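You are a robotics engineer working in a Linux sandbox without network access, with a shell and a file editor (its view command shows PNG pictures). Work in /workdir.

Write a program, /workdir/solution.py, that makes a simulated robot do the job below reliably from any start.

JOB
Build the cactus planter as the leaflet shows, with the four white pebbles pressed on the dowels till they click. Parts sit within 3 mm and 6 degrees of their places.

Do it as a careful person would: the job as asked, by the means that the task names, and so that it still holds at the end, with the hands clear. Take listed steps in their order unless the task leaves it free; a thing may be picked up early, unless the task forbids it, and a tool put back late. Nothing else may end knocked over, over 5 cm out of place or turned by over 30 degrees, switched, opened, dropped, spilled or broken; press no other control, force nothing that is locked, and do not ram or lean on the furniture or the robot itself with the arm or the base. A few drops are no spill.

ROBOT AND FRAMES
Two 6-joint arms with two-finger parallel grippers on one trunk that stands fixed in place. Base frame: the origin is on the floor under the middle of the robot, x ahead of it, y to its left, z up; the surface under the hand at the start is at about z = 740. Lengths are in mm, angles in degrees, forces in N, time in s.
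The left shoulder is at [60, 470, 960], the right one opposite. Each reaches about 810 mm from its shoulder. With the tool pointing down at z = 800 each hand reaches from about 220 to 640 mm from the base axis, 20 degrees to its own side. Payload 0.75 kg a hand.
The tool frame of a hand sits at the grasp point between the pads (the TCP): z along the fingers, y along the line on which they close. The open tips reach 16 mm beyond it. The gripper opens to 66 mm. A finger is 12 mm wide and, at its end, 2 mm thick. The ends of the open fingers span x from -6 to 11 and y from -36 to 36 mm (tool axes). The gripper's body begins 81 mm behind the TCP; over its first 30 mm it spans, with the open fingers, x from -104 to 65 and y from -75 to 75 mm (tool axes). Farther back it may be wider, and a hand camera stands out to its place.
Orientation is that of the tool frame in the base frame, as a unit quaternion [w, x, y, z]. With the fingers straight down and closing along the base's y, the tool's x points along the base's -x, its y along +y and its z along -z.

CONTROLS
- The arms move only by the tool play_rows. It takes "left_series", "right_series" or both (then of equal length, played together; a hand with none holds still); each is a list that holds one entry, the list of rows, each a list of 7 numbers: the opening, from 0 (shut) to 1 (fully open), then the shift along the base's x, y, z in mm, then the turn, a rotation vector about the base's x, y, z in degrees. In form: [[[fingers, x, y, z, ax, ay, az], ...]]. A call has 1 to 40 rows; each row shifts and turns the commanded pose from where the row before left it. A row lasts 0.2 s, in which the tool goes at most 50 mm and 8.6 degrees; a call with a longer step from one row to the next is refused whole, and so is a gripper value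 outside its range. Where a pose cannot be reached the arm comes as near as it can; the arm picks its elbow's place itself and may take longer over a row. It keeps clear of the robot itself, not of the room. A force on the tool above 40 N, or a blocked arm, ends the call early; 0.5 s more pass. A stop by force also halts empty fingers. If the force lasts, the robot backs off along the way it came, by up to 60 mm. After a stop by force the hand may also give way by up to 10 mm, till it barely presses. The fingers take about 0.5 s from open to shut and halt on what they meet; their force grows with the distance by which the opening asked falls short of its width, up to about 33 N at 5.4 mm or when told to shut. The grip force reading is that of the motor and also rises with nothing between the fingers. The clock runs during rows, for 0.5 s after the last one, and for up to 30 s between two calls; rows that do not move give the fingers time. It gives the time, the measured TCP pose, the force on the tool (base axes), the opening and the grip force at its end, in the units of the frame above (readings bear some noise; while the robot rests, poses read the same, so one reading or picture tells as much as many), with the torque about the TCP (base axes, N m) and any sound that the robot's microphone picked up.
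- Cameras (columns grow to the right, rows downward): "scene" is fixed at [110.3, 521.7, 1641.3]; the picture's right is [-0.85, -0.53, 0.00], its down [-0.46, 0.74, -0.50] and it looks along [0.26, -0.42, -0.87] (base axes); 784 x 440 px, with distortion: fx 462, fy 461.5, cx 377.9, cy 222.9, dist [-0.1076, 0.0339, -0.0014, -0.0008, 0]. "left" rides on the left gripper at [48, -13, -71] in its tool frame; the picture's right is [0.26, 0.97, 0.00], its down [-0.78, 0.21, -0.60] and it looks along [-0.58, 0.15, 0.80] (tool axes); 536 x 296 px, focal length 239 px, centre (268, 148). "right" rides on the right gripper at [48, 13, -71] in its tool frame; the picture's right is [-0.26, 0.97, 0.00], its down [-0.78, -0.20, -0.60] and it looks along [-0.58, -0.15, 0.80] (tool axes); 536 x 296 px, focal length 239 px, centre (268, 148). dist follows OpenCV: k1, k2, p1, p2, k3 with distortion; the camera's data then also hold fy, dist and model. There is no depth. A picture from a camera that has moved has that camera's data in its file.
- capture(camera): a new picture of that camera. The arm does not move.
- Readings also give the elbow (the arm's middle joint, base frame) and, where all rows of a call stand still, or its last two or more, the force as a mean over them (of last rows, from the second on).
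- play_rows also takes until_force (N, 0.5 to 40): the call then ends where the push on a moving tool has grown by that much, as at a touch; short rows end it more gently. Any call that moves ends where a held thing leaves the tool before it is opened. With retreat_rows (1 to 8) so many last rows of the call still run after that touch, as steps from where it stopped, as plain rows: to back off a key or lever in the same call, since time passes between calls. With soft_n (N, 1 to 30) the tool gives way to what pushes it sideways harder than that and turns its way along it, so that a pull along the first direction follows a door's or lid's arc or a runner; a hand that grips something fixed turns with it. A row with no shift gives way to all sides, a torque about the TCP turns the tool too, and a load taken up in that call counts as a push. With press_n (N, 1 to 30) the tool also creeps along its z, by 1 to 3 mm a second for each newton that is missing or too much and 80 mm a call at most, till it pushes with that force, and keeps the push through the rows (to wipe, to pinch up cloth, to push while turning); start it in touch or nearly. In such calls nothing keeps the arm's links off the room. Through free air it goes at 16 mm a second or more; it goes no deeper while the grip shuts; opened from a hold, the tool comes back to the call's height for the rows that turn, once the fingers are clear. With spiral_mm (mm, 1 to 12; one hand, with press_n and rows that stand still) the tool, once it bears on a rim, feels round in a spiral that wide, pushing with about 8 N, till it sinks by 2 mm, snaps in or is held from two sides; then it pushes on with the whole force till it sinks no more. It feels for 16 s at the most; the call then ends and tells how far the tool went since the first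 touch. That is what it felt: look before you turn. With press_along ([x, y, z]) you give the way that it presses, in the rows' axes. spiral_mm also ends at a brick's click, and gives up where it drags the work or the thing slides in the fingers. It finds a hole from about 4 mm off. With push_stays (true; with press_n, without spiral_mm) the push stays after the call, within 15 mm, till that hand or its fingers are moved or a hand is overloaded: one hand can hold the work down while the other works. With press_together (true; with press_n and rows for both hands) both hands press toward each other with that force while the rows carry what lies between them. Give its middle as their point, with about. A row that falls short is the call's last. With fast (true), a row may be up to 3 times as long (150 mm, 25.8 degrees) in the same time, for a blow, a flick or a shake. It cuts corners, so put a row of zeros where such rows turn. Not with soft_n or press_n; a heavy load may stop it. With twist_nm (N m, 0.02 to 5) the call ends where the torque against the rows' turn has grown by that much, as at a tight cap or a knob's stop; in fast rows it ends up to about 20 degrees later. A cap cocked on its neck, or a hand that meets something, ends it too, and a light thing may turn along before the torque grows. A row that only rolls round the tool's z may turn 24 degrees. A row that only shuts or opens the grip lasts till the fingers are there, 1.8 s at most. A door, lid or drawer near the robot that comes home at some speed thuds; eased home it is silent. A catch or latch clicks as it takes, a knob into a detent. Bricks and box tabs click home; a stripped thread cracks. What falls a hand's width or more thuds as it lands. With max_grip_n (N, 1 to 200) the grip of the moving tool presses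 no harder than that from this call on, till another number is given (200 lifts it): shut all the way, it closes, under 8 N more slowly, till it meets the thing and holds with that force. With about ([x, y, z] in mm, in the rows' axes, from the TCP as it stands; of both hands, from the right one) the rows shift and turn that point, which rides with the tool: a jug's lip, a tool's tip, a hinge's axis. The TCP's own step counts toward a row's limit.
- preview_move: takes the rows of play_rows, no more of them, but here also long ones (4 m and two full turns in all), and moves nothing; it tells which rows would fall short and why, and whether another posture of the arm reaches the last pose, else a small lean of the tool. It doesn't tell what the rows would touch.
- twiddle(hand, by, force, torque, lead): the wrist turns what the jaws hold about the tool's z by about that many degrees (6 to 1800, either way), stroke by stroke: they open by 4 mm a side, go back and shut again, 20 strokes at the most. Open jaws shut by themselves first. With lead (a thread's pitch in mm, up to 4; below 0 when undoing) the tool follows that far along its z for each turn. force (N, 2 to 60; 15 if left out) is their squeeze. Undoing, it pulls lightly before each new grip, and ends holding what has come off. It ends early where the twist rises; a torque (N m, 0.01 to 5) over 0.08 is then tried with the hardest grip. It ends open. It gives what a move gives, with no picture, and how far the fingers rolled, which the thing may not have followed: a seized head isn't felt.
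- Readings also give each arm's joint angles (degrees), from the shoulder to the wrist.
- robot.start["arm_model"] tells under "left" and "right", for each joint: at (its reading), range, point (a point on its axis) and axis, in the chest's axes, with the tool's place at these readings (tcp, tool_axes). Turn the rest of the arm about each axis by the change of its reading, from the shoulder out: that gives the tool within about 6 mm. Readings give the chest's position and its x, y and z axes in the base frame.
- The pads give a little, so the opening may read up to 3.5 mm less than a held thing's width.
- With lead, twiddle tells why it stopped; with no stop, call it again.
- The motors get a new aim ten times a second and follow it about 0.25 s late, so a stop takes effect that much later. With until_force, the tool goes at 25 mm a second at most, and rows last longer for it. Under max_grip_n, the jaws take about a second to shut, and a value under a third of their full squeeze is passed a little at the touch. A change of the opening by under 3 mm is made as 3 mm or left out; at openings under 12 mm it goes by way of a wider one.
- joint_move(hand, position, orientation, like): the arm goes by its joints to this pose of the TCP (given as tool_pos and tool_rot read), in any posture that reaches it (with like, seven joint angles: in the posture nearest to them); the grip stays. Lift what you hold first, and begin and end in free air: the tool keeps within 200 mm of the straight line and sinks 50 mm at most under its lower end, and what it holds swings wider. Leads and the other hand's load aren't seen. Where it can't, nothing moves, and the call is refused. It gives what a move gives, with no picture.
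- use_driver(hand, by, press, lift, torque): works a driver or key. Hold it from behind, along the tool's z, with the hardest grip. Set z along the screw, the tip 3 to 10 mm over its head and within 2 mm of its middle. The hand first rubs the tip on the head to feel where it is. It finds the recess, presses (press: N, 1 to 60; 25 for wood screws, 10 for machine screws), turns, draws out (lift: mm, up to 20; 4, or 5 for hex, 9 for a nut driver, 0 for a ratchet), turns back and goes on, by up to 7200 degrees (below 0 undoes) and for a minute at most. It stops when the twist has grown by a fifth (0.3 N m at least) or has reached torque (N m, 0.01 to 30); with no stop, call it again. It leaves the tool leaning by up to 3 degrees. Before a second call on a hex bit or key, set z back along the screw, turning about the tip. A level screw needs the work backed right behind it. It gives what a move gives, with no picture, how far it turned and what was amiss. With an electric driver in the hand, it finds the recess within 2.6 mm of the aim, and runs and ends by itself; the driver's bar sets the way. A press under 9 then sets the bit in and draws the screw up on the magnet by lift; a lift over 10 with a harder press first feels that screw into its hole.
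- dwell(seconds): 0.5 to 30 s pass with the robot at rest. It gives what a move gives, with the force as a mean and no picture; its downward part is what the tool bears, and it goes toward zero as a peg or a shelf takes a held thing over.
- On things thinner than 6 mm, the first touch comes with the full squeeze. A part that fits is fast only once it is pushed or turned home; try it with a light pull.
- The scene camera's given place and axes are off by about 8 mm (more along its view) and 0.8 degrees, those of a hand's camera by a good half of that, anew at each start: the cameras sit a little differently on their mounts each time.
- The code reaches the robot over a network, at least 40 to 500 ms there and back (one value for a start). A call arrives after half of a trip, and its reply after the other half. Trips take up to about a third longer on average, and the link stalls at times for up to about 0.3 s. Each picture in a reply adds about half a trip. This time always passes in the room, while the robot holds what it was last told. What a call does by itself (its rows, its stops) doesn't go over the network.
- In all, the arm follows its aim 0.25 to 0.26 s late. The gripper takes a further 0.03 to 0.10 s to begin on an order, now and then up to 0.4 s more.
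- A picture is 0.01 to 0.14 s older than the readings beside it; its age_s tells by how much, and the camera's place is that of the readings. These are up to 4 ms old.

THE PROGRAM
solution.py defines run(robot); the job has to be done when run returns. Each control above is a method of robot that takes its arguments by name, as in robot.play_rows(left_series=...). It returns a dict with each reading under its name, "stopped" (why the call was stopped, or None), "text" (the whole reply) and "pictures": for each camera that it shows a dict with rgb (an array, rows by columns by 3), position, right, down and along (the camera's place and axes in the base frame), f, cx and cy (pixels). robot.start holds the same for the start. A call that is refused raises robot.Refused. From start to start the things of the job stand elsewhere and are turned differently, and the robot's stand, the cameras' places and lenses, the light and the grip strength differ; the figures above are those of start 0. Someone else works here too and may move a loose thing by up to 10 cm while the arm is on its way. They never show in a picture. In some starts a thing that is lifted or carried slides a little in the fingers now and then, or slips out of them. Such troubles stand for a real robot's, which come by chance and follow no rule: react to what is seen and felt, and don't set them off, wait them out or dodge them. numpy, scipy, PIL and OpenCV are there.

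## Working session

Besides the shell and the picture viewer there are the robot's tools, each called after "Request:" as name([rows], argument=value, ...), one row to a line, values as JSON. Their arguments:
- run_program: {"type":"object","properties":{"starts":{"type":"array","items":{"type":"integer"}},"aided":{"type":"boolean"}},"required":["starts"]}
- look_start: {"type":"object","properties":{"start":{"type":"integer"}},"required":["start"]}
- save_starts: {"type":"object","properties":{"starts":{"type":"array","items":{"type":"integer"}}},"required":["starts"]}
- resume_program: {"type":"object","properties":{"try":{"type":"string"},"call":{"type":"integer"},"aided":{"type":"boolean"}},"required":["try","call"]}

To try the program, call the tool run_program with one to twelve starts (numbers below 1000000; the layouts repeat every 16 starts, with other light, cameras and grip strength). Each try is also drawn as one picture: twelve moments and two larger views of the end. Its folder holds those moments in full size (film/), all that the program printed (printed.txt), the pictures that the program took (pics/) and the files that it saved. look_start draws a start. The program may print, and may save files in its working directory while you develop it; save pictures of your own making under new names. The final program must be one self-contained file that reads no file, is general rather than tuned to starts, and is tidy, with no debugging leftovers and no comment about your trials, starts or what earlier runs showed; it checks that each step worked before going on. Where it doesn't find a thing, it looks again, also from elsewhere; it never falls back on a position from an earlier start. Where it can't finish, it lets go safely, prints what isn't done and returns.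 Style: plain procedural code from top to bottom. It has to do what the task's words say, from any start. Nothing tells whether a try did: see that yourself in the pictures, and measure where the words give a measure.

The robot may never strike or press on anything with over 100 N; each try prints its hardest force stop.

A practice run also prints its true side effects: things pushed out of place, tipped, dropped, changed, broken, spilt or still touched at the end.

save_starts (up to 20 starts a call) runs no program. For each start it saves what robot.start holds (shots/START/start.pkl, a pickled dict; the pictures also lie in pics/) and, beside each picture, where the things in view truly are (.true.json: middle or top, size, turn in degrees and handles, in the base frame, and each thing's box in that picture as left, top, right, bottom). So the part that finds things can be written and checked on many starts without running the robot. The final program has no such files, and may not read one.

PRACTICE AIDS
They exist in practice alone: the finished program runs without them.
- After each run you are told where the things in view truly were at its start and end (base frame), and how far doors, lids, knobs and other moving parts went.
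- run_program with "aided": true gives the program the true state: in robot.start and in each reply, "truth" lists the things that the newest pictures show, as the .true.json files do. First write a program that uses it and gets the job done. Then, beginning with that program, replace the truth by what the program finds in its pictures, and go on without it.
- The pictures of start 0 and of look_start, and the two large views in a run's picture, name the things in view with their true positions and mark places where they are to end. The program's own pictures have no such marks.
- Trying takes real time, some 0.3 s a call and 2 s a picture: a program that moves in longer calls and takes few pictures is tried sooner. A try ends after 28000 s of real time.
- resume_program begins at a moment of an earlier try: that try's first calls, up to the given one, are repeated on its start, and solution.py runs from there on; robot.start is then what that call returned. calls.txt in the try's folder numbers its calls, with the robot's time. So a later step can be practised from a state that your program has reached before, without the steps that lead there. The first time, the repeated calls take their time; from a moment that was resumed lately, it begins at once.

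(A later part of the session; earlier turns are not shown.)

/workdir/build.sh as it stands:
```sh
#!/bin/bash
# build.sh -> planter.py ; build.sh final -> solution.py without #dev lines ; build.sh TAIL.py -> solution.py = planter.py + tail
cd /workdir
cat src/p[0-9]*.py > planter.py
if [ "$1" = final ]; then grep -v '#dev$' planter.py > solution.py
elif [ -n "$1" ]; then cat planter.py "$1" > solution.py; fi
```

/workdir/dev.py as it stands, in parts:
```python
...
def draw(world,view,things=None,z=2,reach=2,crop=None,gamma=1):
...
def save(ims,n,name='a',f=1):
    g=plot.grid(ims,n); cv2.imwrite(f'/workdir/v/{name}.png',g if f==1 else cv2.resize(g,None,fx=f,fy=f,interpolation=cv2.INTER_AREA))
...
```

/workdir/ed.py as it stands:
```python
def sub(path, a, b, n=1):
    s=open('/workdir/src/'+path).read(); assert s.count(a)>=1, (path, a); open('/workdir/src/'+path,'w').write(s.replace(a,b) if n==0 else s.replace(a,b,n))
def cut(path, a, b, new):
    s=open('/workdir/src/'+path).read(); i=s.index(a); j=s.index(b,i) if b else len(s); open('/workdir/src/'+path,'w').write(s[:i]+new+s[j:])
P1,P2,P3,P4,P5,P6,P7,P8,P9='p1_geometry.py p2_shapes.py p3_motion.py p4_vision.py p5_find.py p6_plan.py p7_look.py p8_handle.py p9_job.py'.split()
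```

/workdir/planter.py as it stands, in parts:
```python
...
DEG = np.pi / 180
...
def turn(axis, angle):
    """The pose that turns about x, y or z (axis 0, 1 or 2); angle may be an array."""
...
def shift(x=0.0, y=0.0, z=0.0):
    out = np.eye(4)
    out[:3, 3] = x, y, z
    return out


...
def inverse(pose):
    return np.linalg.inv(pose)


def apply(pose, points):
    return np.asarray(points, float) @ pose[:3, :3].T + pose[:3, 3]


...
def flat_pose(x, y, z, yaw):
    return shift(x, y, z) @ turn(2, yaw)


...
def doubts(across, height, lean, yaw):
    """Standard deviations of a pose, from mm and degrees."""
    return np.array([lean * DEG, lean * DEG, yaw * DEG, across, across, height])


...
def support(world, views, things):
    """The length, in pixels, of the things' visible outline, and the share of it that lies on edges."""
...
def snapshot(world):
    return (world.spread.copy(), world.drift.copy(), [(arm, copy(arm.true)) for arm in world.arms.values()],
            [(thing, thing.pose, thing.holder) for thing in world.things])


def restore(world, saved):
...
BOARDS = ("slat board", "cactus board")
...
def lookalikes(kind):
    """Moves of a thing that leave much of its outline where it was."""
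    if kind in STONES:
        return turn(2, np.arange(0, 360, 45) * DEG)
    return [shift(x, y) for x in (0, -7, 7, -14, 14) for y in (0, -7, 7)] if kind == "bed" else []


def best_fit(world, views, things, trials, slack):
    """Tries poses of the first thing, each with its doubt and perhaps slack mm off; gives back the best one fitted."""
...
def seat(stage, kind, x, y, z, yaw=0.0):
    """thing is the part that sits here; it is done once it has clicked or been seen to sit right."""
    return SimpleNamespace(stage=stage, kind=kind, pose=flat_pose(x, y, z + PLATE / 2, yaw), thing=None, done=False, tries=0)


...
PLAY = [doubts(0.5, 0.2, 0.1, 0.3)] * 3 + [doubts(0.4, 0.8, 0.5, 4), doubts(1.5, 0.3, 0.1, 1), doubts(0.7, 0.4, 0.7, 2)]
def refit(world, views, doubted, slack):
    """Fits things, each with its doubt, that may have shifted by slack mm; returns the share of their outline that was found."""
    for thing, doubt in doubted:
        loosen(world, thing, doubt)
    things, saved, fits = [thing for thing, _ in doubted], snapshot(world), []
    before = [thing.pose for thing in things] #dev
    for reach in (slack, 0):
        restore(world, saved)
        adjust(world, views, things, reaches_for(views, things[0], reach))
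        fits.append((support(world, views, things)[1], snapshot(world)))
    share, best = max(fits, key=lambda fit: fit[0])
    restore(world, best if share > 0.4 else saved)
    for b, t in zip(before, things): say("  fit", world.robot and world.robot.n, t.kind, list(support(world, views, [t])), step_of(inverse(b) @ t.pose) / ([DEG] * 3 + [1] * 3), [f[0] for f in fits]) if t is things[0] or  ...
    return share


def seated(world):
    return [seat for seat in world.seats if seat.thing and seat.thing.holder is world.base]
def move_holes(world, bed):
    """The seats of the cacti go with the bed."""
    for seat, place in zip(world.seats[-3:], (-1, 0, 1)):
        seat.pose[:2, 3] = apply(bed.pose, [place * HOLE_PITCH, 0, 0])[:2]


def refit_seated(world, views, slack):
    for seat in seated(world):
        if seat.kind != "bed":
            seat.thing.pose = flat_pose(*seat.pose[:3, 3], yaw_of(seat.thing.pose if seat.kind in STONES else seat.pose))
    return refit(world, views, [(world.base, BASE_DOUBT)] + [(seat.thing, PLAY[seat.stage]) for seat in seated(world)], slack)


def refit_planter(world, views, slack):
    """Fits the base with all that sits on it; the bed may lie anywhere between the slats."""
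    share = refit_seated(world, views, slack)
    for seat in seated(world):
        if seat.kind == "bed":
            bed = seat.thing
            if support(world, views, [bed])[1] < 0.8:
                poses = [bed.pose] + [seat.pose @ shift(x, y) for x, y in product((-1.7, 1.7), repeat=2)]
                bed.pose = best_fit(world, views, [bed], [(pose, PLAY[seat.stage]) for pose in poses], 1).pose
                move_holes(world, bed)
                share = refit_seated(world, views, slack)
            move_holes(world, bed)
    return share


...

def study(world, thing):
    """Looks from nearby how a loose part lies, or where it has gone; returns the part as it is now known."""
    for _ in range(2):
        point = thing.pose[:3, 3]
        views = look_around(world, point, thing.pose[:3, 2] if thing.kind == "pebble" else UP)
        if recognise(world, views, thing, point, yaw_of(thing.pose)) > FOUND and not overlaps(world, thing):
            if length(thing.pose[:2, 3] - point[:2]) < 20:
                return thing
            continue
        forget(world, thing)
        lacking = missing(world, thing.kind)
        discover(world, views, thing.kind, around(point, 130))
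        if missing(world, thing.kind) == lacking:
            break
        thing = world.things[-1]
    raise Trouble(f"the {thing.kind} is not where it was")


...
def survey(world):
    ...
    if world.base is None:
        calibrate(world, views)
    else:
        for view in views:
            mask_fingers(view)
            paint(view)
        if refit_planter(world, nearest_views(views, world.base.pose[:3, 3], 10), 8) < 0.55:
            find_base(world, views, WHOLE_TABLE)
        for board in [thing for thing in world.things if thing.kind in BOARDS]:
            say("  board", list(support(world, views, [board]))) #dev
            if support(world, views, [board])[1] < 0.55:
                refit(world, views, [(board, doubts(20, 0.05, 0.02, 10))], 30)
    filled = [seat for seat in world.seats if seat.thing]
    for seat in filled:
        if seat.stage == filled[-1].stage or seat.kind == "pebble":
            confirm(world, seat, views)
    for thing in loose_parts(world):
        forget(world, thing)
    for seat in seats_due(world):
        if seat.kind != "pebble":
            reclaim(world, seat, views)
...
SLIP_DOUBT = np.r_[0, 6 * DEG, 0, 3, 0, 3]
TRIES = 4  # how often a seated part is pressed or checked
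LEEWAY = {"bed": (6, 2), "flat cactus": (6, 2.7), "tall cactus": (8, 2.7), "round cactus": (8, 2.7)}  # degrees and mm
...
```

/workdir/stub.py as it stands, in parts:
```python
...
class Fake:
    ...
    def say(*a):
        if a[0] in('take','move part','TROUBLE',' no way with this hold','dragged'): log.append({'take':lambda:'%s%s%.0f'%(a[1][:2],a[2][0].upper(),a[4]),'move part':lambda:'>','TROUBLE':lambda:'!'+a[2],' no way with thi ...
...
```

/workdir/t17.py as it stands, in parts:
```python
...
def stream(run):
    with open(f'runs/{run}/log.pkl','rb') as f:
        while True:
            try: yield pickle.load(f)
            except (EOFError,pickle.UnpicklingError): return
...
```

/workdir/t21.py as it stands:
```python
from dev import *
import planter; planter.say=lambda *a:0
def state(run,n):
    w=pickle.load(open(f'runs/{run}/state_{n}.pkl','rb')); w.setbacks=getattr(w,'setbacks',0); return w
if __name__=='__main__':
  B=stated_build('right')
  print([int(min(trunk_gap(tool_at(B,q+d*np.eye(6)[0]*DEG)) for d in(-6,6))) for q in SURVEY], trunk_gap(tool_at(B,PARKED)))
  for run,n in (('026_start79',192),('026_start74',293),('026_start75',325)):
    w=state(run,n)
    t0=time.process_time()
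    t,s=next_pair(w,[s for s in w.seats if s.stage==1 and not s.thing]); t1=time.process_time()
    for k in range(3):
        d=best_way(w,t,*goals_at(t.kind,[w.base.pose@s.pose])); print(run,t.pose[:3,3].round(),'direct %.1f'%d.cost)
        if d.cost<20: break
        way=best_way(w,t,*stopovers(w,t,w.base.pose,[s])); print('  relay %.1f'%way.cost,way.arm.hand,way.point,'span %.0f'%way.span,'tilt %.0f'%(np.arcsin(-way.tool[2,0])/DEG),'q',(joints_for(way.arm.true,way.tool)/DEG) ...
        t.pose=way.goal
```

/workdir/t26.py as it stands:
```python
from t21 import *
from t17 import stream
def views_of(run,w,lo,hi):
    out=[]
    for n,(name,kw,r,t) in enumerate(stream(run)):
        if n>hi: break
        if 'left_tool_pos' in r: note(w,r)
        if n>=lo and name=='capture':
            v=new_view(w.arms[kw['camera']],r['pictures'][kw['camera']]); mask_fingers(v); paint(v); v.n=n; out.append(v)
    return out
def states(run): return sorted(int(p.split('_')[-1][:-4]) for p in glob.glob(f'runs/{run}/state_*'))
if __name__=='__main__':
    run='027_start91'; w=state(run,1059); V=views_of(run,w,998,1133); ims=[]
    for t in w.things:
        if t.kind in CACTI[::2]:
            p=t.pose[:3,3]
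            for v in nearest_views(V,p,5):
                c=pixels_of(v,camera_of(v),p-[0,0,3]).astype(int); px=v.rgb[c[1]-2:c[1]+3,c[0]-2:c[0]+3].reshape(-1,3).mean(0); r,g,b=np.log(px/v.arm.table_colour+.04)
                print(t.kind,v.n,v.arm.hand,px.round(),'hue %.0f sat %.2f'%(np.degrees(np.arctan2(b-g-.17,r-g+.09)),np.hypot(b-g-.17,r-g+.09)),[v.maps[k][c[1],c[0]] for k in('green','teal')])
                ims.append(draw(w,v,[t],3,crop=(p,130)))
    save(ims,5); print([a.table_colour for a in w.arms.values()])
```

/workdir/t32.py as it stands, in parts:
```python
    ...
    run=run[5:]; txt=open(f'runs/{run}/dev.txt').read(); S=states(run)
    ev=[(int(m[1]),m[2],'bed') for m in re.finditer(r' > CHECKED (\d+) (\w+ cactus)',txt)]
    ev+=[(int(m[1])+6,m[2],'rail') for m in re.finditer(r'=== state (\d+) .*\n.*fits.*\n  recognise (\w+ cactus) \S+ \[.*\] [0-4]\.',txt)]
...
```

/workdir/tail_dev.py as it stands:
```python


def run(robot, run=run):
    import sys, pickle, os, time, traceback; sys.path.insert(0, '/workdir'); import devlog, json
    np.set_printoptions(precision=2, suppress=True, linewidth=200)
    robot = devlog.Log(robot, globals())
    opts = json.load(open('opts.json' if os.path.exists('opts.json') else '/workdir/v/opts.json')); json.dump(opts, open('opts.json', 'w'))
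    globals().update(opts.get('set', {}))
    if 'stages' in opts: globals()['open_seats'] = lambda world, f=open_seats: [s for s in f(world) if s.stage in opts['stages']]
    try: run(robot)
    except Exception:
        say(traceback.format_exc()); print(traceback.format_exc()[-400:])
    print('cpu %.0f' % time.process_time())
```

```bash
cd /workdir; cat > e52.py <<'E'
from ed import *
cut(P7,'''        for board in [thing for''','''    filled = [seat for seat in world.seats if seat.thing]''','''        follow_boards(world, views)
''')
sub(P7,'def study(world, thing):','''def follow_boards(world, views):
    """Finds a board anew if it has been pushed."""
    for board in [thing for thing in world.things if thing.kind in BOARDS]:
        say("  board", list(support(world, views, [board]))) #dev
        if support(world, views, [board])[1] < 0.55:
            trials = [(board.pose @ shift(x, y), doubts(20, 0.05, 0.02, 10)) for x, y in product((0, -55, 55), repeat=2)]
            board.pose = best_fit(world, views, [board], trials, 30).pose


def study(world, thing):''')
E
python e52.py; ./build.sh; cat > t51.py <<'E'
from t26 import *
run='030_start129'
for n in [509, 589, 653, 720]:
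    w=state(run,n); V=views_of(run,w,n-62,n); t0=time.process_time(); follow_boards(w,V)
    print(n,[(b.pose[:2,3].round(),round(support(w,V,[b])[1],2)) for b in w.things if b.kind in BOARDS],'%.1fs'%(time.process_time()-t0))
E
python t51.py; (python stub.py 0 1 2 3 4 5 6 7 > v/o0.txt 2>&1 & python stub.py 8 9 10 11 12 13 14 15 > v/o1.txt 2>&1; wait); cat v/o0.txt v/o1.txt | cut -c1-200
```

```text
509 [(array([450., 254.]), np.float64(0.81)), (array([ 457., -373.]), np.float64(0.84))] 7.1s
589 [(array([450., 254.]), np.float64(0.79)), (array([ 457., -373.]), np.float64(0.84))] 6.2s
653 [(array([450., 254.]), np.float64(0.79)), (array([ 457., -373.]), np.float64(0.86))] 5.6s
720 [(array([450., 254.]), np.float64(0.78)), (array([ 457., -373.]), np.float64(0.85))] 6.2s
0 baL2  loL1 loL0 shR3 shL2 loL1 loL0 peR2 peL0 peR0 peR0 beR1 > taR2 taR1 flR1 roR2 taR0 beL1  | wrist 204 t 1454 cpu 44 ['The planter is built.']
1 > loL5 > taR3 baR1  loL2 loL1 shR6 shL0 loL2 loL2 peR1 peR0 peR0 peR0 peR0 beR0 flR5 roR0 taR0 taR0 beR0  | wrist 221 t 1545 cpu 43 ['The planter is built.']
2 > loL2 baL0  loL1 loL1 shR7 shL2 loL2 loL2 peR1 peL0 peR0 peR0 beR0 > flL7 flL1 roR1 taR0 taL0 beL1  | wrist 237 t 1544 cpu 40 ['The planter is built.']
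3 > peL0 baL0  loL1 loL0 shL1 shL1 loL1 loL1 peL2 peL0 peL0 peL0 beR2 flL7 roR3 taR0 taL0 beL0  | wrist 219 t 1455 cpu 43 ['The planter is built.']
4 baL0  loL1 loL0 shL1 shL1 loL1 loL0 peR4 peR3 peR2 peL0 beR1 roR1 taR1 flR0 taR0 beL0  | wrist 230 t 1401 cpu 37 ['The planter is built.']
5 > loL2 > shL4 > peR1 baL1  loL2 loL1 > shL1 shR0 shL1 loL2 loL1 peR1 peR1 peR1 peR0 beR1 > roR13 roL10 flR2 taR0 taL0 roL0 beL0  | wrist 209 t 1845 cpu 55 ['The planter is built.']
6 > loL1 > peR0 baR1  loL1 loL0 shL2 shL2 loL1 loL0 peR1 peR1 peL2 peR0 beR1 roR1 taR0 flR0 taR0 beL0  | wrist 226 t 1577 cpu 48 ['The planter is built.']
7 > flR4 > peR1 baL0  loL2 loL1 shL2 shL1 loL7 loL1 peR2 peR1 peR0 peR0 beR0 taR0 roR2 flR0 taR0 beR0  | wrist 210 t 1543 cpu 46 ['The planter is built.']
8 > shL1 > peR0 baL1  loL1 loL0 > shL1 shR0 shL1 loL1 loL1 peR1 peR1 peR0 peR0 beR1 taR1 flR1 roR1 taL0 beL1  | wrist 234 t 1602 cpu 48 ['The planter is built.']
9 > shR2 baL1  loL1 loL0 shL0 shR0 loL1 loL0 peR1 peR1 peR0 peR0 beR0 taR1 roR1 flR0 taR0 beR0  | wrist 253 t 1515 cpu 40 ['The planter is built.']
10 > shL1 > peR1 baL0  loL1 loL0 > shL31 shR0 shL0 loL1 loL1 > peR9 peR1 peR3 peR0 peR0 beR0 flR1 taR1 roR1 taL0 beL1  | wrist 224 t 1665 cpu 50 ['The planter is built.']
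11 > shR1 > taR4 > peR1 baR3  loL2 loL2 > shL28 shL0 shR0 loL2 loL2 > peR8 > peR10 peR0 peR1 peR0 peR0 beR0 flR1 roR1 taR0 taR0 beR0  | wrist 218 t 1799 cpu 62 ['The planter is built.']
12 > peR0 > peR0 baR0  loL3 loL2 shL3 shR2 loR6 loL2 peR0 peR0 peR0 peR0 beR0 taR1 roR0 flR0 taR0 beR0  | wrist 245 t 1496 cpu 48 ['The planter is built.']
13 > peL0 baR0  loL2 loL1 shL1 shL1 loL3 loL1 peR5 peR3 peR0 peL0 beR0 flR2 roR1 taR1 taR0 beL0  | wrist 208 t 1490 cpu 43 ['The planter is built.']
14 > shL3 baR0  loL1 loL1 > shL2 shR0 shL0 loL2 loL1 peR0 peR1 peR0 peR0 beR0 taR2 flR1 roR0 taR0 beR1  | wrist 221 t 1538 cpu 42 ['The planter is built.']
15 > loR2 baR0  loR0 loL0 > shL26 shL1 shL0 loL2 loL0 peR2 peR1 peR0 peR0 beR0 roR2 flR1 taR0 taR0 beR1  | wrist 214 t 1529 cpu 43 ['The planter is built.']
```

```bash
cd /workdir; sed -n '1,6p;200,204p' runs/030_start136/calls.txt | cut -c1-400; ls runs/030_start136/pics | wc -l; ls runs/030_start136/pics | head -5; cat runs/030_start136/printed.txt | head -5 | cut -c1-200; cat devlog.py
```

```text
1 0.9 s joint_move
2 1.9 s joint_move
3 6.5 s dwell
4 6.7 s capture
5 6.9 s capture
6 11.2 s play_rows
200 411.4 s play_rows
201 412.6 s play_rows
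202 412.8 s capture
203 414.7 s play_rows
204 416.6 s play_rows
896
000_left.json
000_left.png
000_right.json
000_right.png
000_scene.json
Looking again, since the left arm stopped: the held thing left the tool.
Looking again, since a pebble did not stay in its seat.
Looking again, since the right arm stopped: stopped in row 18 (right hand): the force on the tool passed its limit at 42 N (the readings are from after the stop); the commanded pose is now the measure
Not done: the bed sits askew.
cpu 353
import pickle, time, numpy as np
KIND={'planter base':'base','gravel bed':'bed','pebble finial':'pebble','round pebble cactus':'round cactus','tall pebble cactus':'tall cactus','flat pebble cactus':'flat cactus'}
class Log:
    """dev wrapper: records every call and reply"""
    def __init__(s, robot, G=None):
        s.robot=robot; s.start=robot.start; s.Refused=robot.Refused; s.G=G
        s.f=open('log.pkl','wb'); s.n=0; s.t0=time.time(); s.time=0; s.put('start',{},robot.start)
    def put(s,name,kw,r):
        r=dict(r); r['pictures']={c:dict(p) for c,p in r.get('pictures',{}).items()}; s.last=r; s.time=r.get('time',s.time)
        pickle.dump((name,kw,r,time.time()-s.t0),s.f); s.f.flush()
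    def keep(s,world):
        world.robot=None; pickle.dump(world,open(f'state_{s.n}.pkl','wb')); world.robot=s; s.G['say']('=== state',s.n,'t',s.time)
    def report(s,world,word,thing):
        G=s.G; T=s.last.get('truth',[]); P=G['pose_of'](thing); C=G['CORNERS'][thing.kind]; c=G['apply'](P,(C.min(0)+C.max(0))/2)
        own=[t for t in T if KIND.get(t['name'],t['name'])==thing.kind]; base=[t for t in T if t['name']=='planter base']
        if base: s.base=base[0]
        if not own or 'base' not in s.__dict__: return G['say'](' >',word,s.n,thing.kind)
        B=G['flat_pose'](*s.base['centre'][:2],748.5,s.base['yaw']*np.pi/180); W=world.base.pose
        if B[:2,0]@W[:2,0]<0: B=B@G['turn'](2,np.pi)
        mine=G['apply'](np.linalg.inv(W),c); t=min(own,key=lambda t:np.linalg.norm(G['apply'](np.linalg.inv(B),t['centre'])-mine)); true=G['apply'](np.linalg.inv(B),t['centre'])
        G['say'](' >',word,s.n,thing.kind,'true-mine',(true-mine).round(1),'z',t['centre'][2],'tilt',t['tilt'],'/%.0f'%(G['lean_of'](P)*57.3),'dyaw %.0f'%((t['yaw']-(G['yaw_of'](P)+G['yaw_of'](B)-G['yaw_of'](W))*57.3+90)%180-90),'' if base else '(old base)')
    def __getattr__(s,name):
        def call(**kw):
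            s.n+=1
            r=getattr(s.robot,name)(**kw); s.put(name,kw,r); return r
        return call
def load(path):
    out=[]
    with open(path,'rb') as f:
        while True:
            try: out.append(pickle.load(f))
            except (EOFError,pickle.UnpicklingError): return out
```

```bash
cd /workdir; for r in 130 131 132 133 134 135 137 138 139 143; do echo "== $r"; grep -A1 "CHECKED" runs/030_start$r/dev.txt | grep -v '^--' | paste - - | sed -e 's/  */ /g' -e 's/\[ /[/g' -e 's/true-mine/tm/' -e 's/> CHECKED//' -e 's/cactus//' -e 's/z [0-9.]* //' | cut -c1-120; done
```

```text
== 130
  891 flat  tm [-0.1 0.7 0.6] tilt 0 /0 dyaw -0 	 off 1.41 [-0.7 0.52 0.24]
  897 tall  tm [-0.2 0.5 -0. ] tilt 0 /1 dyaw -5 	 off -3.97 [-0.38 -0.75 0.72]
  903 round  tm [0.1 1.5 0.9] tilt 0 /0 dyaw -2 	 off 6.82 [-0.59 0.23 -0.62]
  930 round  tm [0.8 0.9 1.1] tilt 0 /0 dyaw 2 	 off -2.77 [-0.84 -0.12 -0.83]
  936 bed tm [-0.3 0.5 1. ] tilt 0 /0 dyaw -0 	 off 0.13 [1.68 2.38 -0.47]
  961 bed tm [-3.2 -0.1 1. ] tilt 0 /0 dyaw -0 	 off 0.2 [1.02 0.79 -0.48]
== 131
  814 flat  tm [0.7 -1.3 0.9] tilt 0 /1 dyaw -0 	 off -2.79 [-0.45 -0.18 -0.06]
  820 tall  tm [0.5 -0.2 0.5] tilt 0 /1 dyaw -2 	 off -1.04 [0.5 0.17 0.16]
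  826 round  tm [0.6 0.1 1. ] tilt 0 /0 dyaw -4 	 off -5.79 [0.12 0.4 -0.7 ]
  852 round  tm [1.2 -0.4 0.9] tilt 0 /0 dyaw -3 	 off -1.67 [0.43 -0.28 -0.64]
  858 bed tm [1. -0.5 0.6] tilt 0 /0 dyaw -0 	 off 0.37 [2.36 -1.77 -0.12]
  882 bed tm [-0.1 -0.3 0.4] tilt 0 /0 dyaw -0 	 off 0.2 [1.17 -1.62 0.06]
  906 bed tm [0.7 0.5 0.3] tilt 0 /0 dyaw -0 	 off 0.06 [-0.13 0.33 0.17]
== 132
  898 flat  tm [-0.3 -0. 0.3] tilt 0 /0 dyaw -1 	 off -1.5 [-0.46 0.85 0.45]
  904 tall  tm [0.1 -0.2 -0.1] tilt 0 /0 dyaw -1 	 off 0.8 [-0.46 -0.1 0.83]
  911 round  tm [0. 0.4 1.1] tilt 0 /0 dyaw -2 	 off 5.41 [0.34 0.44 -0.88]
  917 bed tm [-0.2 0.7 0.7] tilt 0 /0 dyaw -0 	 off 0.06 [-0.6 -1.36 -0.19]
  944 bed tm [0.1 0.3 0.7] tilt 0 /0 dyaw -0 	 off 0.2 [-0.11 -0.25 -0.18]
== 133
  919 flat  tm [-0.1 -0.1 0.3] tilt 0 /0 dyaw -0 	 off -0.63 [-0.42 -0.6 0.48]
  925 tall  tm [0. -0.1 0.2] tilt 0 /0 dyaw -7 	 off -2.26 [-0.25 -0.59 0.52]
  931 round  tm [0.1 0.1 0.5] tilt 0 /0 dyaw 1 	 off -57.74 [-0.21 -0.48 -0.24]
  960 round  tm [0.7 0.4 0.8] tilt 0 /0 dyaw 3 	 off -2.39 [0.3 -0.16 -0.52]
  966 bed tm [0. 0.9 0.8] tilt 0 /0 dyaw -0 	 off 0.07 [0.01 1.97 -0.29]
  992 bed tm [0.9 -0.2 0.4] tilt 0 /0 dyaw 0 	 off -0.0 [0.57 1.63 0.11]
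  1016 bed tm [-0.4 0.3 0.9] tilt 0 /0 dyaw 0 	 off -0.24 [0.41 1.06 -0.37]
== 134
  907 flat  tm [-0.1 -1.6 1. ] tilt 0 /0 dyaw -1 	 off -1.56 [-0.44 0.23 -0.24]
  913 tall  tm [-0.2 -1.2 0.4] tilt 0 /0 dyaw 2 	 off 0.85 [-0.39 -0.1 0.33]
  919 round  tm [0.3 -0.9 0.9] tilt 0 /0 dyaw -0 	 off -2.53 [0.47 0.09 -0.61]
  925 bed tm [-0.1 -1.1 0.7] tilt 0 /0 dyaw 1 	 off -0.57 [-0.81 -1.73 -0.23]
  951 bed tm [0.4 0.2 0.7] tilt 0 /0 dyaw 0 	 off -0.09 [-1.05 1.09 -0.19]
  976 bed tm [0.8 -0.3 0.8] tilt 0 /0 dyaw 0 	 off -0.32 [1.69 1.54 -0.3 ]
  1002 bed tm [-0.8 -1.3 0.6] tilt 0 /0 dyaw 0 	 off -0.05 [-0.14 1.6 -0.13]
== 135
  1143 flat  tm [-0.1 1.2 0.6] tilt 0 /0 dyaw 1 	 off -0.24 [-0.01 -0.37 0.23]
  1149 tall  tm [0.3 1.1 0.1] tilt 0 /0 dyaw -0 	 off 2.49 [-0.03 -0.56 0.56]
  1155 round  tm [-0.2 0.1 1. ] tilt 0 /0 dyaw 1 	 off 1.19 [0.18 0.25 -0.75]
  1161 bed tm [-0.4 0.3 0.5] tilt 0 /0 dyaw 1 	 off 0.19 [-1.74 0.34 -0.03]
  1190 bed tm [0.2 -0.5 0.4] tilt 0 /0 dyaw 0 	 off -0.16 [-0.02 -0.5 0.07]
== 137
  836 flat  tm [0.1 0.2 0.5] tilt 0 /0 dyaw 0 	 off -0.5 [-0.41 -0.55 0.26]
  842 tall  tm [0. 0. 0.2] tilt 0 /0 dyaw -2 	 off 1.18 [-0.56 1.14 0.54]
  848 round  tm [-0.5 0.2 0.5] tilt 0 /0 dyaw -12 	 off 18.41 [-0.1 0.31 -0.25]
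  875 round  tm [0.3 0.3 0.7] tilt 0 /0 dyaw -1 	 off -10.64 [-0.78 -0.19 -0.47]
  899 round  tm [0.7 0.1 1. ] tilt 0 /0 dyaw 2 	 off -1.78 [0.43 -0.66 -0.71]
  905 bed tm [-0. 0.1 0.9] tilt 0 /0 dyaw -0 	 off 1.23 [2.22 0.4 -0.35]
  933 bed tm [0.1 0.8 0.8] tilt 0 /0 dyaw 0 	 off -0.01 [1.37 0.88 -0.28]
  960 bed tm [-0. 0.3 0.6] tilt 0 /0 dyaw 0 	 off -0.16 [-0.71 0.92 -0.12]
== 138
  916 flat  tm [0.1 0.7 0.5] tilt 0 /0 dyaw 1 	 off -1.22 [0.1 0.94 0.26]
  922 tall  tm [-0.2 0.2 0.2] tilt 0 /1 dyaw 3 	 off -5.6 [0.22 0.32 0.53]
  947 tall  tm [-0.1 -0.7 0.4] tilt 0 /1 dyaw 2 	 off -3.34 [0.35 1.02 0.27]
  953 round  tm [-0.5 0.4 0.8] tilt 0 /0 dyaw 4 	 off -0.92 [-0.09 0.75 -0.59]
  959 bed tm [-0.7 0.4 0.7] tilt 0 /0 dyaw 0 	 off -0.2 [-0.11 0.21 -0.23]
== 139
  936 flat  tm [0.1 0.6 0.5] tilt 0 /0 dyaw 3 	 off -3.71 [0.07 -0.79 0.28]
  942 tall  tm [0.5 -0.6 0.1] tilt 0 /1 dyaw 2 	 off -5.55 [0.32 0.61 0.57]
  948 round  tm [0.2 0.6 0.7] tilt 0 /0 dyaw -3 	 off 3.18 [-0.29 0.1 -0.46]
  954 bed tm [-0.1 0.1 0.6] tilt 0 /0 dyaw -0 	 off 0.18 [1.26 1.54 -0.05]
  979 bed tm [-0.4 0.5 0.4] tilt 0 /0 dyaw 0 	 off -0.05 [0.79 1.67 0.15]
  1003 bed tm [-0.3 0.8 0.1] tilt 0 /0 dyaw 0 	 off -0.23 [0.07 0.63 0.36]
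== 143
  993 flat  tm [0.5 -0.9 0.5] tilt 0 /0 dyaw 0 	 off -3.06 [-0.24 0.74 0.31]
  999 tall  tm [0.8 0.2 0.1] tilt 0 /1 dyaw 1 	 off -3.89 [0.61 0.09 0.6 ]
  1006 round  tm [1.3 -0.1 1. ] tilt 0 /0 dyaw -2 	 off 0.41 [-0.65 0.13 -0.81]
  1012 bed tm [0.5 0.4 0.4] tilt 0 /0 dyaw 0 	 off -0.19 [-2.69 0.04 0.14]
  1037 bed tm [1. 0.1 0.5] tilt 0 /0 dyaw 0 	 off -0.17 [-1.29 0.9 -0. ]
  1062 bed tm [0.9 -1.2 0.7] tilt 0 /0 dyaw 0 	 off 0.0 [1.55 -0.19 -0.17]
```

```bash
cd /workdir; cat > t53.py <<'E'
from t26 import *
import re,sys
def truth_rel(run,n):
    T={}
    for k,(name,kw,r,t) in enumerate(stream(run)):
        if k>n: break
        if k>=n-6:
            for o in r.get('truth') or []: T[o['name']]=o
    return T
for run in sorted(os.path.basename(p) for p in glob.glob('runs/030_*')):
    ns=[int(m.group(1)) for m in re.finditer(r'CHECKED (\d+) bed',open(f'runs/{run}/dev.txt').read())]
    for n in ns:
        S=[s for s in states(run) if s<n-3]
        w=state(run,S[-1]); V=views_of(run,w,n-6,n)[-3:]
        refit_planter(w,V,6); seat=w.seats[10]; bed=seat.thing
        bed.pose=best_fit(w,V,[bed],[(bed.pose@m,doubts(1,.5,.3,15)) for m in lookalikes('bed')],2).pose
        T=truth_rel(run,n); b=T['planter base']; B=flat_pose(*b['centre'][:2],748.5,b['yaw']*DEG)
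        if B[:2,0]@w.base.pose[:2,0]<0: B=B@turn(2,np.pi)
        tb=apply(inverse(B),T['gravel bed']['centre'])[:2]
        c=np.array([s.thing.pose[:2,3]-[k*46,0] for s,k in zip(w.seats[-3:],(-1,0,1))])
        print(run[-3:],n,'true',tb.round(1),'bed',bed.pose[:2,3].round(1),'%.2f'%support(w,V,[bed])[1],'cacti',c.mean(0).round(1),c.round(1).tolist(),[round(float(support(w,V,[s.thing])[1]),2) for s in w.seats[-3:]])
E
python t53.py 2>&1 | sed -e 's/  */ /g' -e 's/\[ /[/g'
```

```text
130 936 true [1.4 2.9] bed [1.7 2.4] 0.85 cacti [1.7 2.5] [[0.6, 2.4], [2.2, 3.1], [2.2, 2.1]] [0.85, 0.78, 0.78]
130 961 true [-2.1 0.7] bed [1. 0.8] 0.83 cacti [-0.4 0.8] [[-1.6, 0.6], [0.2, 1.2], [0.2, 0.6]] [0.8, 0.66, 0.71]
131 858 true [3.3 -2.2] bed [2.4 -1.8] 0.96 cacti [2.2 -2.2] [[2.7, -2.5], [1.9, -2.1], [2.0, -1.9]] [0.89, 0.85, 0.84]
131 882 true [1.1 -1.9] bed [1.2 -1.6] 0.96 cacti [1. -1.9] [[1.4, -2.3], [0.8, -2.0], [0.9, -1.3]] [0.84, 0.75, 0.84]
131 906 true [0.6 0.8] bed [-0.1 0.3] 0.88 cacti [-0.1 0.1] [[0.4, 0.4], [-0.4, -0.3], [-0.4, 0.2]] [0.87, 0.76, 0.85]
132 917 true [-0.8 -0.6] bed [-0.6 -1.4] 0.98 cacti [-0.4 -1.4] [[-0.1, -0.9], [-0.9, -1.3], [-0.1, -1.9]] [0.91, 0.86, 0.9]
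132 944 true [0. 0.] bed [-0.1 -0.3] 0.96 cacti [-0. -0.2] [[0.3, 0.3], [-0.6, -0.1], [0.2, -0.7]] [0.91, 0.85, 0.91]
133 966 true [0. 2.8] bed [0. 2.] 0.99 cacti [-0.1 2.1] [[-0.4, 2.2], [0.5, 2.4], [-0.3, 1.6]] [0.87, 0.85, 0.92]
133 992 true [1.4 1.4] bed [0.6 1.6] 0.97 cacti [0.6 1.5] [[0.2, 1.6], [1.3, 1.8], [0.2, 1.0]] [0.93, 0.85, 0.88]
133 1016 true [0. 1.4] bed [0.4 1.1] 0.95 cacti [0.4 1. ] [[0.2, 1.1], [0.9, 1.3], [0.2, 0.7]] [0.93, 0.86, 0.89]
134 925 true [-0.9 -2.9] bed [-0.8 -1.7] 0.87 cacti [-1.1 -1.7] [[-0.5, -1.2], [-1.2, -1.8], [-1.4, -2.2]] [0.84, 0.85, 0.84]
134 951 true [-0.6 1.3] bed [-1. 1.1] 0.87 cacti [-1.1 1.1] [[-0.5, 1.2], [-1.3, 1.3], [-1.6, 1.0]] [0.83, 0.85, 0.86]
134 976 true [2.5 1.3] bed [1.7 1.5] 0.82 cacti [1.2 1.8] [[1.5, 1.9], [0.9, 1.7], [1.1, 1.8]] [0.84, 0.85, 0.93]
134 1002 true [-1. 0.3] bed [-0.1 1.6] 0.86 cacti [-0.3 1.8] [[0.2, 1.6], [-0.4, 1.8], [-0.6, 1.8]] [0.84, 0.92, 0.86]
135 1161 true [-2.1 0.6] bed [-1.7 0.3] 0.80 cacti [-1.8 0.5] [[-2.0, -0.2], [-1.6, 1.1], [-1.8, 0.7]] [0.87, 0.85, 0.89]
135 1190 true [0.2 -1. ] bed [-0. -0.5] 0.85 cacti [-0.2 -0.2] [[-0.1, -0.3], [0.0, -0.1], [-0.4, -0.1]] [0.9, 0.81, 0.86]
136 1368 true [1.8 2.4] bed [1.8 2. ] 0.90 cacti [1.8 2.2] [[1.4, 2.1], [2.2, 1.9], [1.7, 2.6]] [0.78, 0.76, 0.73]
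136 1393 true [2.6 1.8] bed [2.4 2.2] 0.88 cacti [2.1 1.7] [[1.8, 1.6], [2.5, 1.5], [2.0, 1.8]] [0.89, 0.84, 0.82]
136 1418 true [2.6 1.8] bed [2.4 2.3] 0.82 cacti [1.9 1.4] [[1.6, 1.5], [2.3, 1.2], [1.8, 1.4]] [0.86, 0.84, 0.84]
136 1449 true [0.4 2.2] bed [1.3 1.9] 0.85 cacti [0.8 1.2] [[0.6, 1.4], [1.2, 0.8], [0.5, 1.3]] [0.87, 0.81, 0.79]
137 905 true [2.2 0.5] bed [2.2 0.4] 0.90 cacti [2.2 0.6] [[2.7, -1.2], [1.8, 1.4], [2.2, 1.7]] [0.88, 0.83, 0.89]
137 933 true [1.5 1.7] bed [1.4 0.9] 0.93 cacti [1.3 1.5] [[1.6, 1.3], [1.0, 1.9], [1.3, 1.2]] [0.9, 0.71, 0.87]
137 960 true [-0.7 1.2] bed [-0.7 0.9] 0.94 cacti [-0.5 1.4] [[-0.3, 1.3], [-0.6, 1.8], [-0.6, 1.2]] [0.93, 0.73, 0.87]
138 959 true [-0.8 0.6] bed [-0.1 0.2] 0.89 cacti [-0.2 0.9] [[-0.5, 1.1], [-0.1, 0.8], [-0.2, 0.8]] [0.79, 0.86, 0.86]
139 954 true [1.2 1.6] bed [1.3 1.5] 0.98 cacti [1.3 1.8] [[1.4, 1.3], [1.7, 1.7], [1.0, 2.3]] [0.89, 0.71, 0.88]
139 979 true [0.4 2.2] bed [0.8 1.7] 0.97 cacti [0.8 1.8] [[1.0, 2.1], [1.1, 1.6], [0.5, 1.9]] [0.86, 0.73, 0.88]
139 1003 true [-0.2 1.4] bed [0.1 0.6] 0.96 cacti [0.3 0.9] [[0.5, 1.3], [0.5, 0.6], [-0.1, 0.7]] [0.86, 0.72, 0.91]
143 1012 true [-2.2 0.4] bed [-2.7 0. ] 0.88 cacti [-3. 0.6] [[-3.3, 0.4], [-2.9, 0.3], [-2.9, 1.2]] [0.77, 0.87, 0.83]
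143 1037 true [-0.3 1. ] bed [-1.3 0.9] 0.84 cacti [-1.9 0.9] [[-2.0, 0.8], [-1.8, 0.6], [-1.9, 1.2]] [0.73, 0.86, 0.82]
143 1062 true [2.4 -1.4] bed [1.6 -0.2] 0.92 cacti [0.8 -0.2] [[0.7, -0.2], [0.8, -0.5], [0.9, 0.2]] [0.83, 0.8, 0.89]
```

```bash
cd /workdir; cat > t54.py <<'E'
from t26 import *
for run,n in (('030_start130',961),('030_start143',1062),('030_start134',1002),('030_start136',1449)):
    S=[s for s in states(run) if s<n-3]
    w=state(run,S[-1]); V=views_of(run,w,n-6,n)[-3:]; seat=w.seats[10]; bed=seat.thing
    saved=snapshot(w); sp=[s.pose.copy() for s in w.seats]
    for x,y in [(0,0),(-1.7,-1.7),(-1.7,1.7),(1.7,-1.7),(1.7,1.7)]:
        restore(w,saved); bed.pose=seat.pose@shift(x,y); move_holes(w,bed); t0=time.process_time()
        sh=refit_seated(w,V,6); move_holes(w,bed); sh2=refit_seated(w,V,0)
        c=np.array([s.thing.pose[:2,3]-[k*46,0] for s,k in zip(w.seats[-3:],(-1,0,1))])
        print(run[-3:],(x,y),'%.3f %.3f'%(sh,sh2),'bed',bed.pose[:2,3].round(1),'%.2f'%support(w,V,[bed])[1],'cacti',c.mean(0).round(1),'base',w.base.pose[:2,3].round(1),'%.2f'%support(w,V,[w.base])[1],'%.1fs'%(time.process_time()-t0))
    if n==961: save([draw(w,v,[w.base,bed]+[s.thing for s in w.seats[-3:]],2) for v in V],2)
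E
python t54.py 2>&1 | sed -e 's/  */ /g' -e 's/\[ /[/g'
```

```text
130 (0, 0) 0.771 0.741 bed [1.1 0.4] 0.80 cacti [-0.5 0.3] base [410.8 -11.4] 0.81 1.2s
130 (-1.7, -1.7) 0.786 0.786 bed [-1.8 0.4] 0.93 cacti [-1.6 0.2] base [411. -11.6] 0.81 1.2s
130 (-1.7, 1.7) 0.796 0.784 bed [-1.9 0.5] 0.93 cacti [-1.6 0.4] base [410.9 -11.6] 0.80 1.2s
130 (1.7, -1.7) 0.748 0.736 bed [1.2 0.3] 0.79 cacti [-0.3 0.2] base [410.8 -11.4] 0.78 1.2s
130 (1.7, 1.7) 0.743 0.738 bed [1.2 0.4] 0.80 cacti [-0.4 0.4] base [410.8 -11.4] 0.79 1.2s
143 (0, 0) 0.756 0.758 bed [2.2 -0.5] 0.92 cacti [1.6 -0.5] base [388.3 -1.3] 0.95 1.3s
143 (-1.7, -1.7) 0.726 0.760 bed [1.7 -0.5] 0.93 cacti [1. -0.5] base [388.3 -1.7] 0.92 1.3s
143 (-1.7, 1.7) 0.744 0.754 bed [2. -0.4] 0.92 cacti [1.5 -0.4] base [388.3 -1.4] 0.95 1.3s
143 (1.7, -1.7) 0.757 0.754 bed [2.2 -0.5] 0.93 cacti [1.7 -0.6] base [388.4 -1.3] 0.96 1.3s
143 (1.7, 1.7) 0.751 0.756 bed [2.2 -0.4] 0.92 cacti [1.7 -0.5] base [388.3 -1.3] 0.96 1.1s
134 (0, 0) 0.805 0.818 bed [-0.8 1.5] 0.86 cacti [-1. 1.7] base [417.5 22.6] 0.97 1.1s
134 (-1.7, -1.7) 0.790 0.816 bed [-0.9 1.4] 0.86 cacti [-1.1 1.6] base [417.4 22.6] 0.97 1.2s
134 (-1.7, 1.7) 0.820 0.818 bed [-0.9 1.5] 0.86 cacti [-1.1 1.7] base [417.5 22.6] 0.97 1.3s
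134 (1.7, -1.7) 0.771 0.727 bed [2.1 1.1] 0.72 cacti [0.3 1.3] base [418.1 22.7] 0.95 1.3s
134 (1.7, 1.7) 0.799 0.806 bed [1.9 1.9] 0.71 cacti [-0.2 1.9] base [418.2 22.8] 0.95 1.3s
136 (0, 0) 0.760 0.774 bed [1. 1.6] 0.83 cacti [0.7 1. ] base [418.4 -26.4] 0.00 1.2s
136 (-1.7, -1.7) 0.756 0.775 bed [0.9 1.6] 0.83 cacti [0.5 0.9] base [418.5 -26.4] 0.00 1.1s
136 (-1.7, 1.7) 0.764 0.774 bed [0.9 1.7] 0.82 cacti [0.5 1.1] base [418.5 -26.5] 0.00 1.1s
136 (1.7, -1.7) 0.746 0.774 bed [1.1 1.6] 0.84 cacti [0.8 0.9] base [418.4 -26.2] 0.00 1.1s
136 (1.7, 1.7) 0.758 0.772 bed [1.2 1.7] 0.82 cacti [0.8 1.1] base [418.3 -26.3] 0.00 1.1s
```

```bash
cd /workdir; cat > e53.py <<'E'
from ed import *
cut(P7,'''            bed = seat.thing
            if support(world, views, [bed])[1] < 0.8:''','''    return share


def vantage''','''            bed, before = seat.thing, seat.thing.pose
            poses = [before] + [seat.pose @ shift(x, y) for x, y in product((-1.7, 1.7), repeat=2)]
            best = best_fit(world, views, [bed], [(pose, PLAY[seat.stage]) for pose in poses], 1)
            if best.share > support(world, views, [bed])[1] + 0.04:
                say("  bed moved", (best.pose - before)[:3, 3], best.share) #dev
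                bed.pose = best.pose
                move_holes(world, bed)
                share = refit_seated(world, views, slack)
            move_holes(world, bed)
''')
sub(P7,"            bed, before = seat.thing, seat.thing.pose\n            poses = [before] +","            bed = seat.thing\n            poses = [bed.pose] +")
sub(P7,"(best.pose - before)[:3, 3]","(best.pose - bed.pose)[:3, 3]")
sub(P8,'TRIES = 4','TRIES = 6')
E
python e53.py; ./build.sh; sed -n '/^def refit_planter/,/^def vantage/p' planter.py; python t53.py 2>&1 | sed -e 's/  */ /g' -e 's/\[ /[/g' | cut -c1-62
```

```text
def refit_planter(world, views, slack):
    """Fits the base with all that sits on it; the bed may lie anywhere between the slats."""
    share = refit_seated(world, views, slack)
    for seat in seated(world):
        if seat.kind == "bed":
            bed = seat.thing
            poses = [bed.pose] + [seat.pose @ shift(x, y) for x, y in product((-1.7, 1.7), repeat=2)]
            best = best_fit(world, views, [bed], [(pose, PLAY[seat.stage]) for pose in poses], 1)
            if best.share > support(world, views, [bed])[1] + 0.04:
                say("  bed moved", (best.pose - bed.pose)[:3, 3], best.share) #dev
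                bed.pose = best.pose
                move_holes(world, bed)
                share = refit_seated(world, views, slack)
            move_holes(world, bed)
    return share


def vantage(world, arm, turns, point, column=0.0, turn_costs=0.0):
130 936 true [1.4 2.9] bed [1.7 2.4] 0.85 cacti [1.7 2.5] [[0.
130 961 true [-2.1 0.7] bed [-1.4 0.6] 0.92 cacti [-1.4 0.5] [
131 858 true [3.3 -2.2] bed [2.4 -1.8] 0.96 cacti [2.2 -2.2] [
131 882 true [1.1 -1.9] bed [1.2 -1.6] 0.96 cacti [1. -1.9] [[
131 906 true [0.6 0.8] bed [-0.1 0.3] 0.88 cacti [-0.1 0.1] [[
132 917 true [-0.8 -0.6] bed [-0.6 -1.4] 0.98 cacti [-0.4 -1.4
132 944 true [0. 0.] bed [-0.1 -0.3] 0.96 cacti [-0. -0.2] [[0
133 966 true [0. 2.8] bed [0. 2.] 0.99 cacti [-0.1 2.1] [[-0.4
133 992 true [1.4 1.4] bed [0.6 1.6] 0.97 cacti [0.6 1.5] [[0.
133 1016 true [0. 1.4] bed [0.4 1.1] 0.95 cacti [0.4 1. ] [[0.
134 925 true [-0.9 -2.9] bed [-0.8 -1.7] 0.87 cacti [-1.1 -1.7
134 951 true [-0.6 1.3] bed [-1. 1.1] 0.87 cacti [-1.1 1.1] [[
134 976 true [2.5 1.3] bed [1.7 1.5] 0.82 cacti [1.2 1.8] [[1.
134 1002 true [-1. 0.3] bed [-0.1 1.6] 0.86 cacti [-0.3 1.8] [
135 1161 true [-2.1 0.6] bed [-1.8 0.3] 0.80 cacti [-1.8 0.5] 
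135 1190 true [0.2 -1. ] bed [-0. -0.5] 0.85 cacti [-0.2 -0.2]
136 1368 true [1.8 2.4] bed [1.8 2. ] 0.90 cacti [1.8 2.2] [[1
136 1393 true [2.6 1.8] bed [2.4 2.2] 0.88 cacti [2.1 1.7] [[1
136 1418 true [2.6 1.8] bed [2.4 2.3] 0.82 cacti [1.9 1.4] [[1
136 1449 true [0.4 2.2] bed [1.6 2. ] 0.83 cacti [1. 1.2] [[0.
137 905 true [2.2 0.5] bed [2.2 0.4] 0.90 cacti [2.2 0.6] [[2.
137 933 true [1.5 1.7] bed [1.4 0.9] 0.93 cacti [1.3 1.5] [[1.
137 960 true [-0.7 1.2] bed [-0.7 0.9] 0.94 cacti [-0.5 1.4] [
138 959 true [-0.8 0.6] bed [-0.1 0.2] 0.89 cacti [-0.2 0.9] [
139 954 true [1.2 1.6] bed [1.3 1.5] 0.98 cacti [1.3 1.8] [[1.
139 979 true [0.4 2.2] bed [0.8 1.7] 0.97 cacti [0.8 1.8] [[1.
139 1003 true [-0.2 1.4] bed [0.1 0.6] 0.96 cacti [0.3 0.9] [[
143 1012 true [-2.2 0.4] bed [-2.7 0. ] 0.88 cacti [-3. 0.6] [
143 1037 true [-0.3 1. ] bed [-1.3 0.9] 0.84 cacti [-1.9 0.9] 
143 1062 true [2.4 -1.4] bed [1.6 -0.2] 0.92 cacti [0.8 -0.2] 
```

```bash
cd /workdir; (python stub.py 1 > v/o0.txt 2>&1 & python stub.py 8 > v/o1.txt 2>&1; wait); cat v/o0.txt v/o1.txt | cut -c1-200; echo '{"set":{"PATIENCE":3000}}' > v/opts.json; ./build.sh tail_dev.py; python -c "import solution"; rm -rf src_031; cp -r src src_031; df -h /workdir | tail -1
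```

```text
1 > loL5 > taR3 baR1  loL2 loL1 shR6 shL0 loL2 loL2 peR1 peR0 peR0 peR0 peR0 beR0  | wrist 228 t 1147 cpu 31 ['lanter.py", line 1660, in refit_planter\n    best = best_fit(world, views, [bed], [(pose,
8 > shL1 > peR0 baL1  loL1 loL0 > shL1 shR0 shL1 loL1 loL1 peR1 peR1 peR0 peR0 beR1  | wrist 234 t 1184 cpu 34 ['lanter.py", line 1660, in refit_planter\n    best = best_fit(world, views, [bed], [(pos
/dev/vda        252G   21G   61G  26% /
```

```bash
cd /workdir; cat v/o0.txt | cut -c100-900; cat stub.py
```

```text
47 cpu 31 ['lanter.py", line 1660, in refit_planter\n    best = best_fit(world, views, [bed], [(pose, PLAY[seat.stage]) for pose in poses], 1)\n  File "/workdir/planter.py", line 975, in best_fit\n    adjust(world, views, things, reaches_for(views, things[0], slack), learn=False)\n                                 ~~~~~~~~~~~^^^^^^^^^^^^^^^^^^^^^^^^^\n  File "/workdir/planter.py", line 985, in reaches_for\n    scale = max([view.focus / length(camera_of(view)[:3, 3] - pose_of(thing, view)[:3, 3]) for view in views], default=1)\n                 ^^^^^^^^^^\nAttributeError: \'NoneType\' object has no attribute \'focus\'\n']
"""planner-only run: ideal arm, perfect sight"""
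from dev import *
import planter as P, sys, t, traceback
class Fake:
    class Refused(Exception): pass
    def __init__(s,w): s.w=w; s.n=0; s.t=0; s.aim={}; s.open={h:66. for h in HANDS}; s.gap=1e9; s.last={'left_ft_force':0,'right_ft_force':0}; s.ev=[]; s.click=False
    def keep(s,w): pass
    def report(s,w,word,th): s.ev.append(word[0]) if word in('FAILED',) else 0
    def reply(s):
        s.n+=1; r={'time':s.t,'stopped':None,'text':''}
        if s.click: r['heard']='click'; s.click=False
        for h,a in s.w.arms.items():
            q=joints_for(a.stated,s.aim[h]); q=q-a.lead; q=q-(aim_for(q)-q); T=tool_at(a.stated,q)
            r.update({h+'_tool_pos':T[:3,3],h+'_tool_rot':np.roll(Rotation.from_matrix(T[:3,:3]).as_quat(),1),h+'_gripper_width':s.open[h],h+'_ft_force':[0,0,0]})
        return r
    def joint_move(s,hand,position,orientation,like):
        s.aim[hand]=pose_from(Rotation.from_quat(np.roll(orientation,-1)).as_matrix(),position); s.t+=1; return s.reply()
    def play_rows(s,**k):
        (h,rows),=k.items(); h=h[:-7]
        for row in rows[0]:
            a=s.aim[h].copy(); a[:3,:3]=Rotation.from_rotvec(np.array(row[4:])*DEG).as_matrix()@a[:3,:3]; a[:3,3]+=row[1:4]; s.aim[h]=a; s.t+=.2
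            s.gap=min(s.gap,trunk_gap(a)+206); s.open[h]=row[0]*66 if row[0]>0 else s.width
        s.t+=1.2; return s.reply()
def run_one(n,verbose=False):
    w=t.saved(n); w=w[0] if isinstance(w,tuple) else w
    w.seats=leaflet(); w.setbacks=0; w.surveys=1; w.clicks=0; w.time=0; w.dice=np.random.default_rng(0); w.robot=F=Fake(w); log=[]
    for h,a in w.arms.items(): a.joints=PARKED.copy(); a.aim=aim_for(PARKED); a.lead=np.zeros(6); a.held=None; a.order=a.opening=66.; F.aim[h]=tool_at(a.stated,a.aim)
    def say(*a):
        if a[0] in('take','move part','TROUBLE',' no way with this hold','dragged'): log.append({'take':lambda:'%s%s%.0f'%(a[1][:2],a[2][0].upper(),a[4]),'move part':lambda:'>','TROUBLE':lambda:'!'+a[2],' no way with this hold':lambda:'NOWAY','dragged':lambda:''}[a[0]]())
    P.say=say; P.look=lambda w,a:(setattr(F,'t',F.t+1),None)[1]; P.refit=lambda *a:1.; P.support=lambda *a:(100,1.); P.check_hold=lambda *a:1.; P.find_base=lambda *a:0; P.wake=lambda w:0; P.new_world=lambda r:w
    P.survey=lambda w:setattr(w,'surveys',w.surveys+1)
    def confirm(w,s,v):
        if not v: P.look_around(w,pose_of(s.thing)[:3,3])
        return True
    P.confirm=confirm
    def study_(w,th):
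        P.look_around(w,th.pose[:3,3],th.pose[:3,2] if th.kind=='pebble' else UP); l=lean_of(th.pose)/DEG; p=th.pose
        if th.kind=='pebble':
            z=p[:3,2]; R=np.eye(4) if l<45 else turn(0,np.pi) if l>135 else turn(2,np.arctan2(z[1],z[0]))@turn(1,np.pi/2)
            th.pose=set_down(w,th.kind,shift(*p[:3,3])@R)
        elif th.kind.endswith('slat') and abs(p[2,2])<.95 and getattr(th,'put',0): th.pose=set_down(w,th.kind,flat_pose(*p[:3,3],yaw_of(p)))
        return th
    P.study=study_
    def bw(*a,**k):
        way=best_way(*a,**k); F.width=getattr(way,'width',0); return way
    P.best_way=bw
    def pd(w,a,g): a.held.put=1; return put_down(w,a,g)
    P.put_down=pd
    def push_(*a): F.click=True; push(*a)
    P.push=push_
    def ph(*a): F.width=0; press_home(*a)
    P.press_home=ph
    def st(w,s):
        if not s.tries and s.kind in('bed','tall cactus'): s.thing.pose=s.thing.pose@shift(2.5)
        straighten(w,s)
    P.straighten=st
    t0=time.process_time(); out=[]; P.print=lambda s:out.append(s) if not s.startswith('Look') else 0
    try: P.run(F)
    except Exception: out.append(traceback.format_exc()[-600:])
    print(n%16,' '.join(log)[:260],''.join(F.ev),'| wrist %.0f t %.0f cpu %.0f'%(F.gap,F.t,time.process_time()-t0),out[:2],flush=True)
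if __name__=='__main__':
    for n in sys.argv[1:]: run_one(32+int(n))
```

```bash
cd /workdir; sed -i 's/P.find_base=lambda \*a:0;/P.find_base=lambda *a:0; P.best_fit=lambda *a:SimpleNamespace(share=0);/' stub.py; (python stub.py 1 > v/o0.txt 2>&1 & python stub.py 8 > v/o1.txt 2>&1; wait); cat v/o0.txt v/o1.txt | cut -c1-200; cmp <(cat planter.py tail_dev.py) solution.py
```

```text
1 > loL5 > taR3 baR1  loL2 loL1 shR6 shL0 loL2 loL2 peR1 peR0 peR0 peR0 peR0 beR0 flR5 roR0 taR0 taR0 beR0  | wrist 221 t 1545 cpu 40 ['The planter is built.']
8 > shL1 > peR0 baL1  loL1 loL0 > shL1 shR0 shL1 loL1 loL1 peR1 peR1 peR0 peR0 beR1 taR1 flR1 roR1 taL0 beL1  | wrist 234 t 1602 cpu 43 ['The planter is built.']
```

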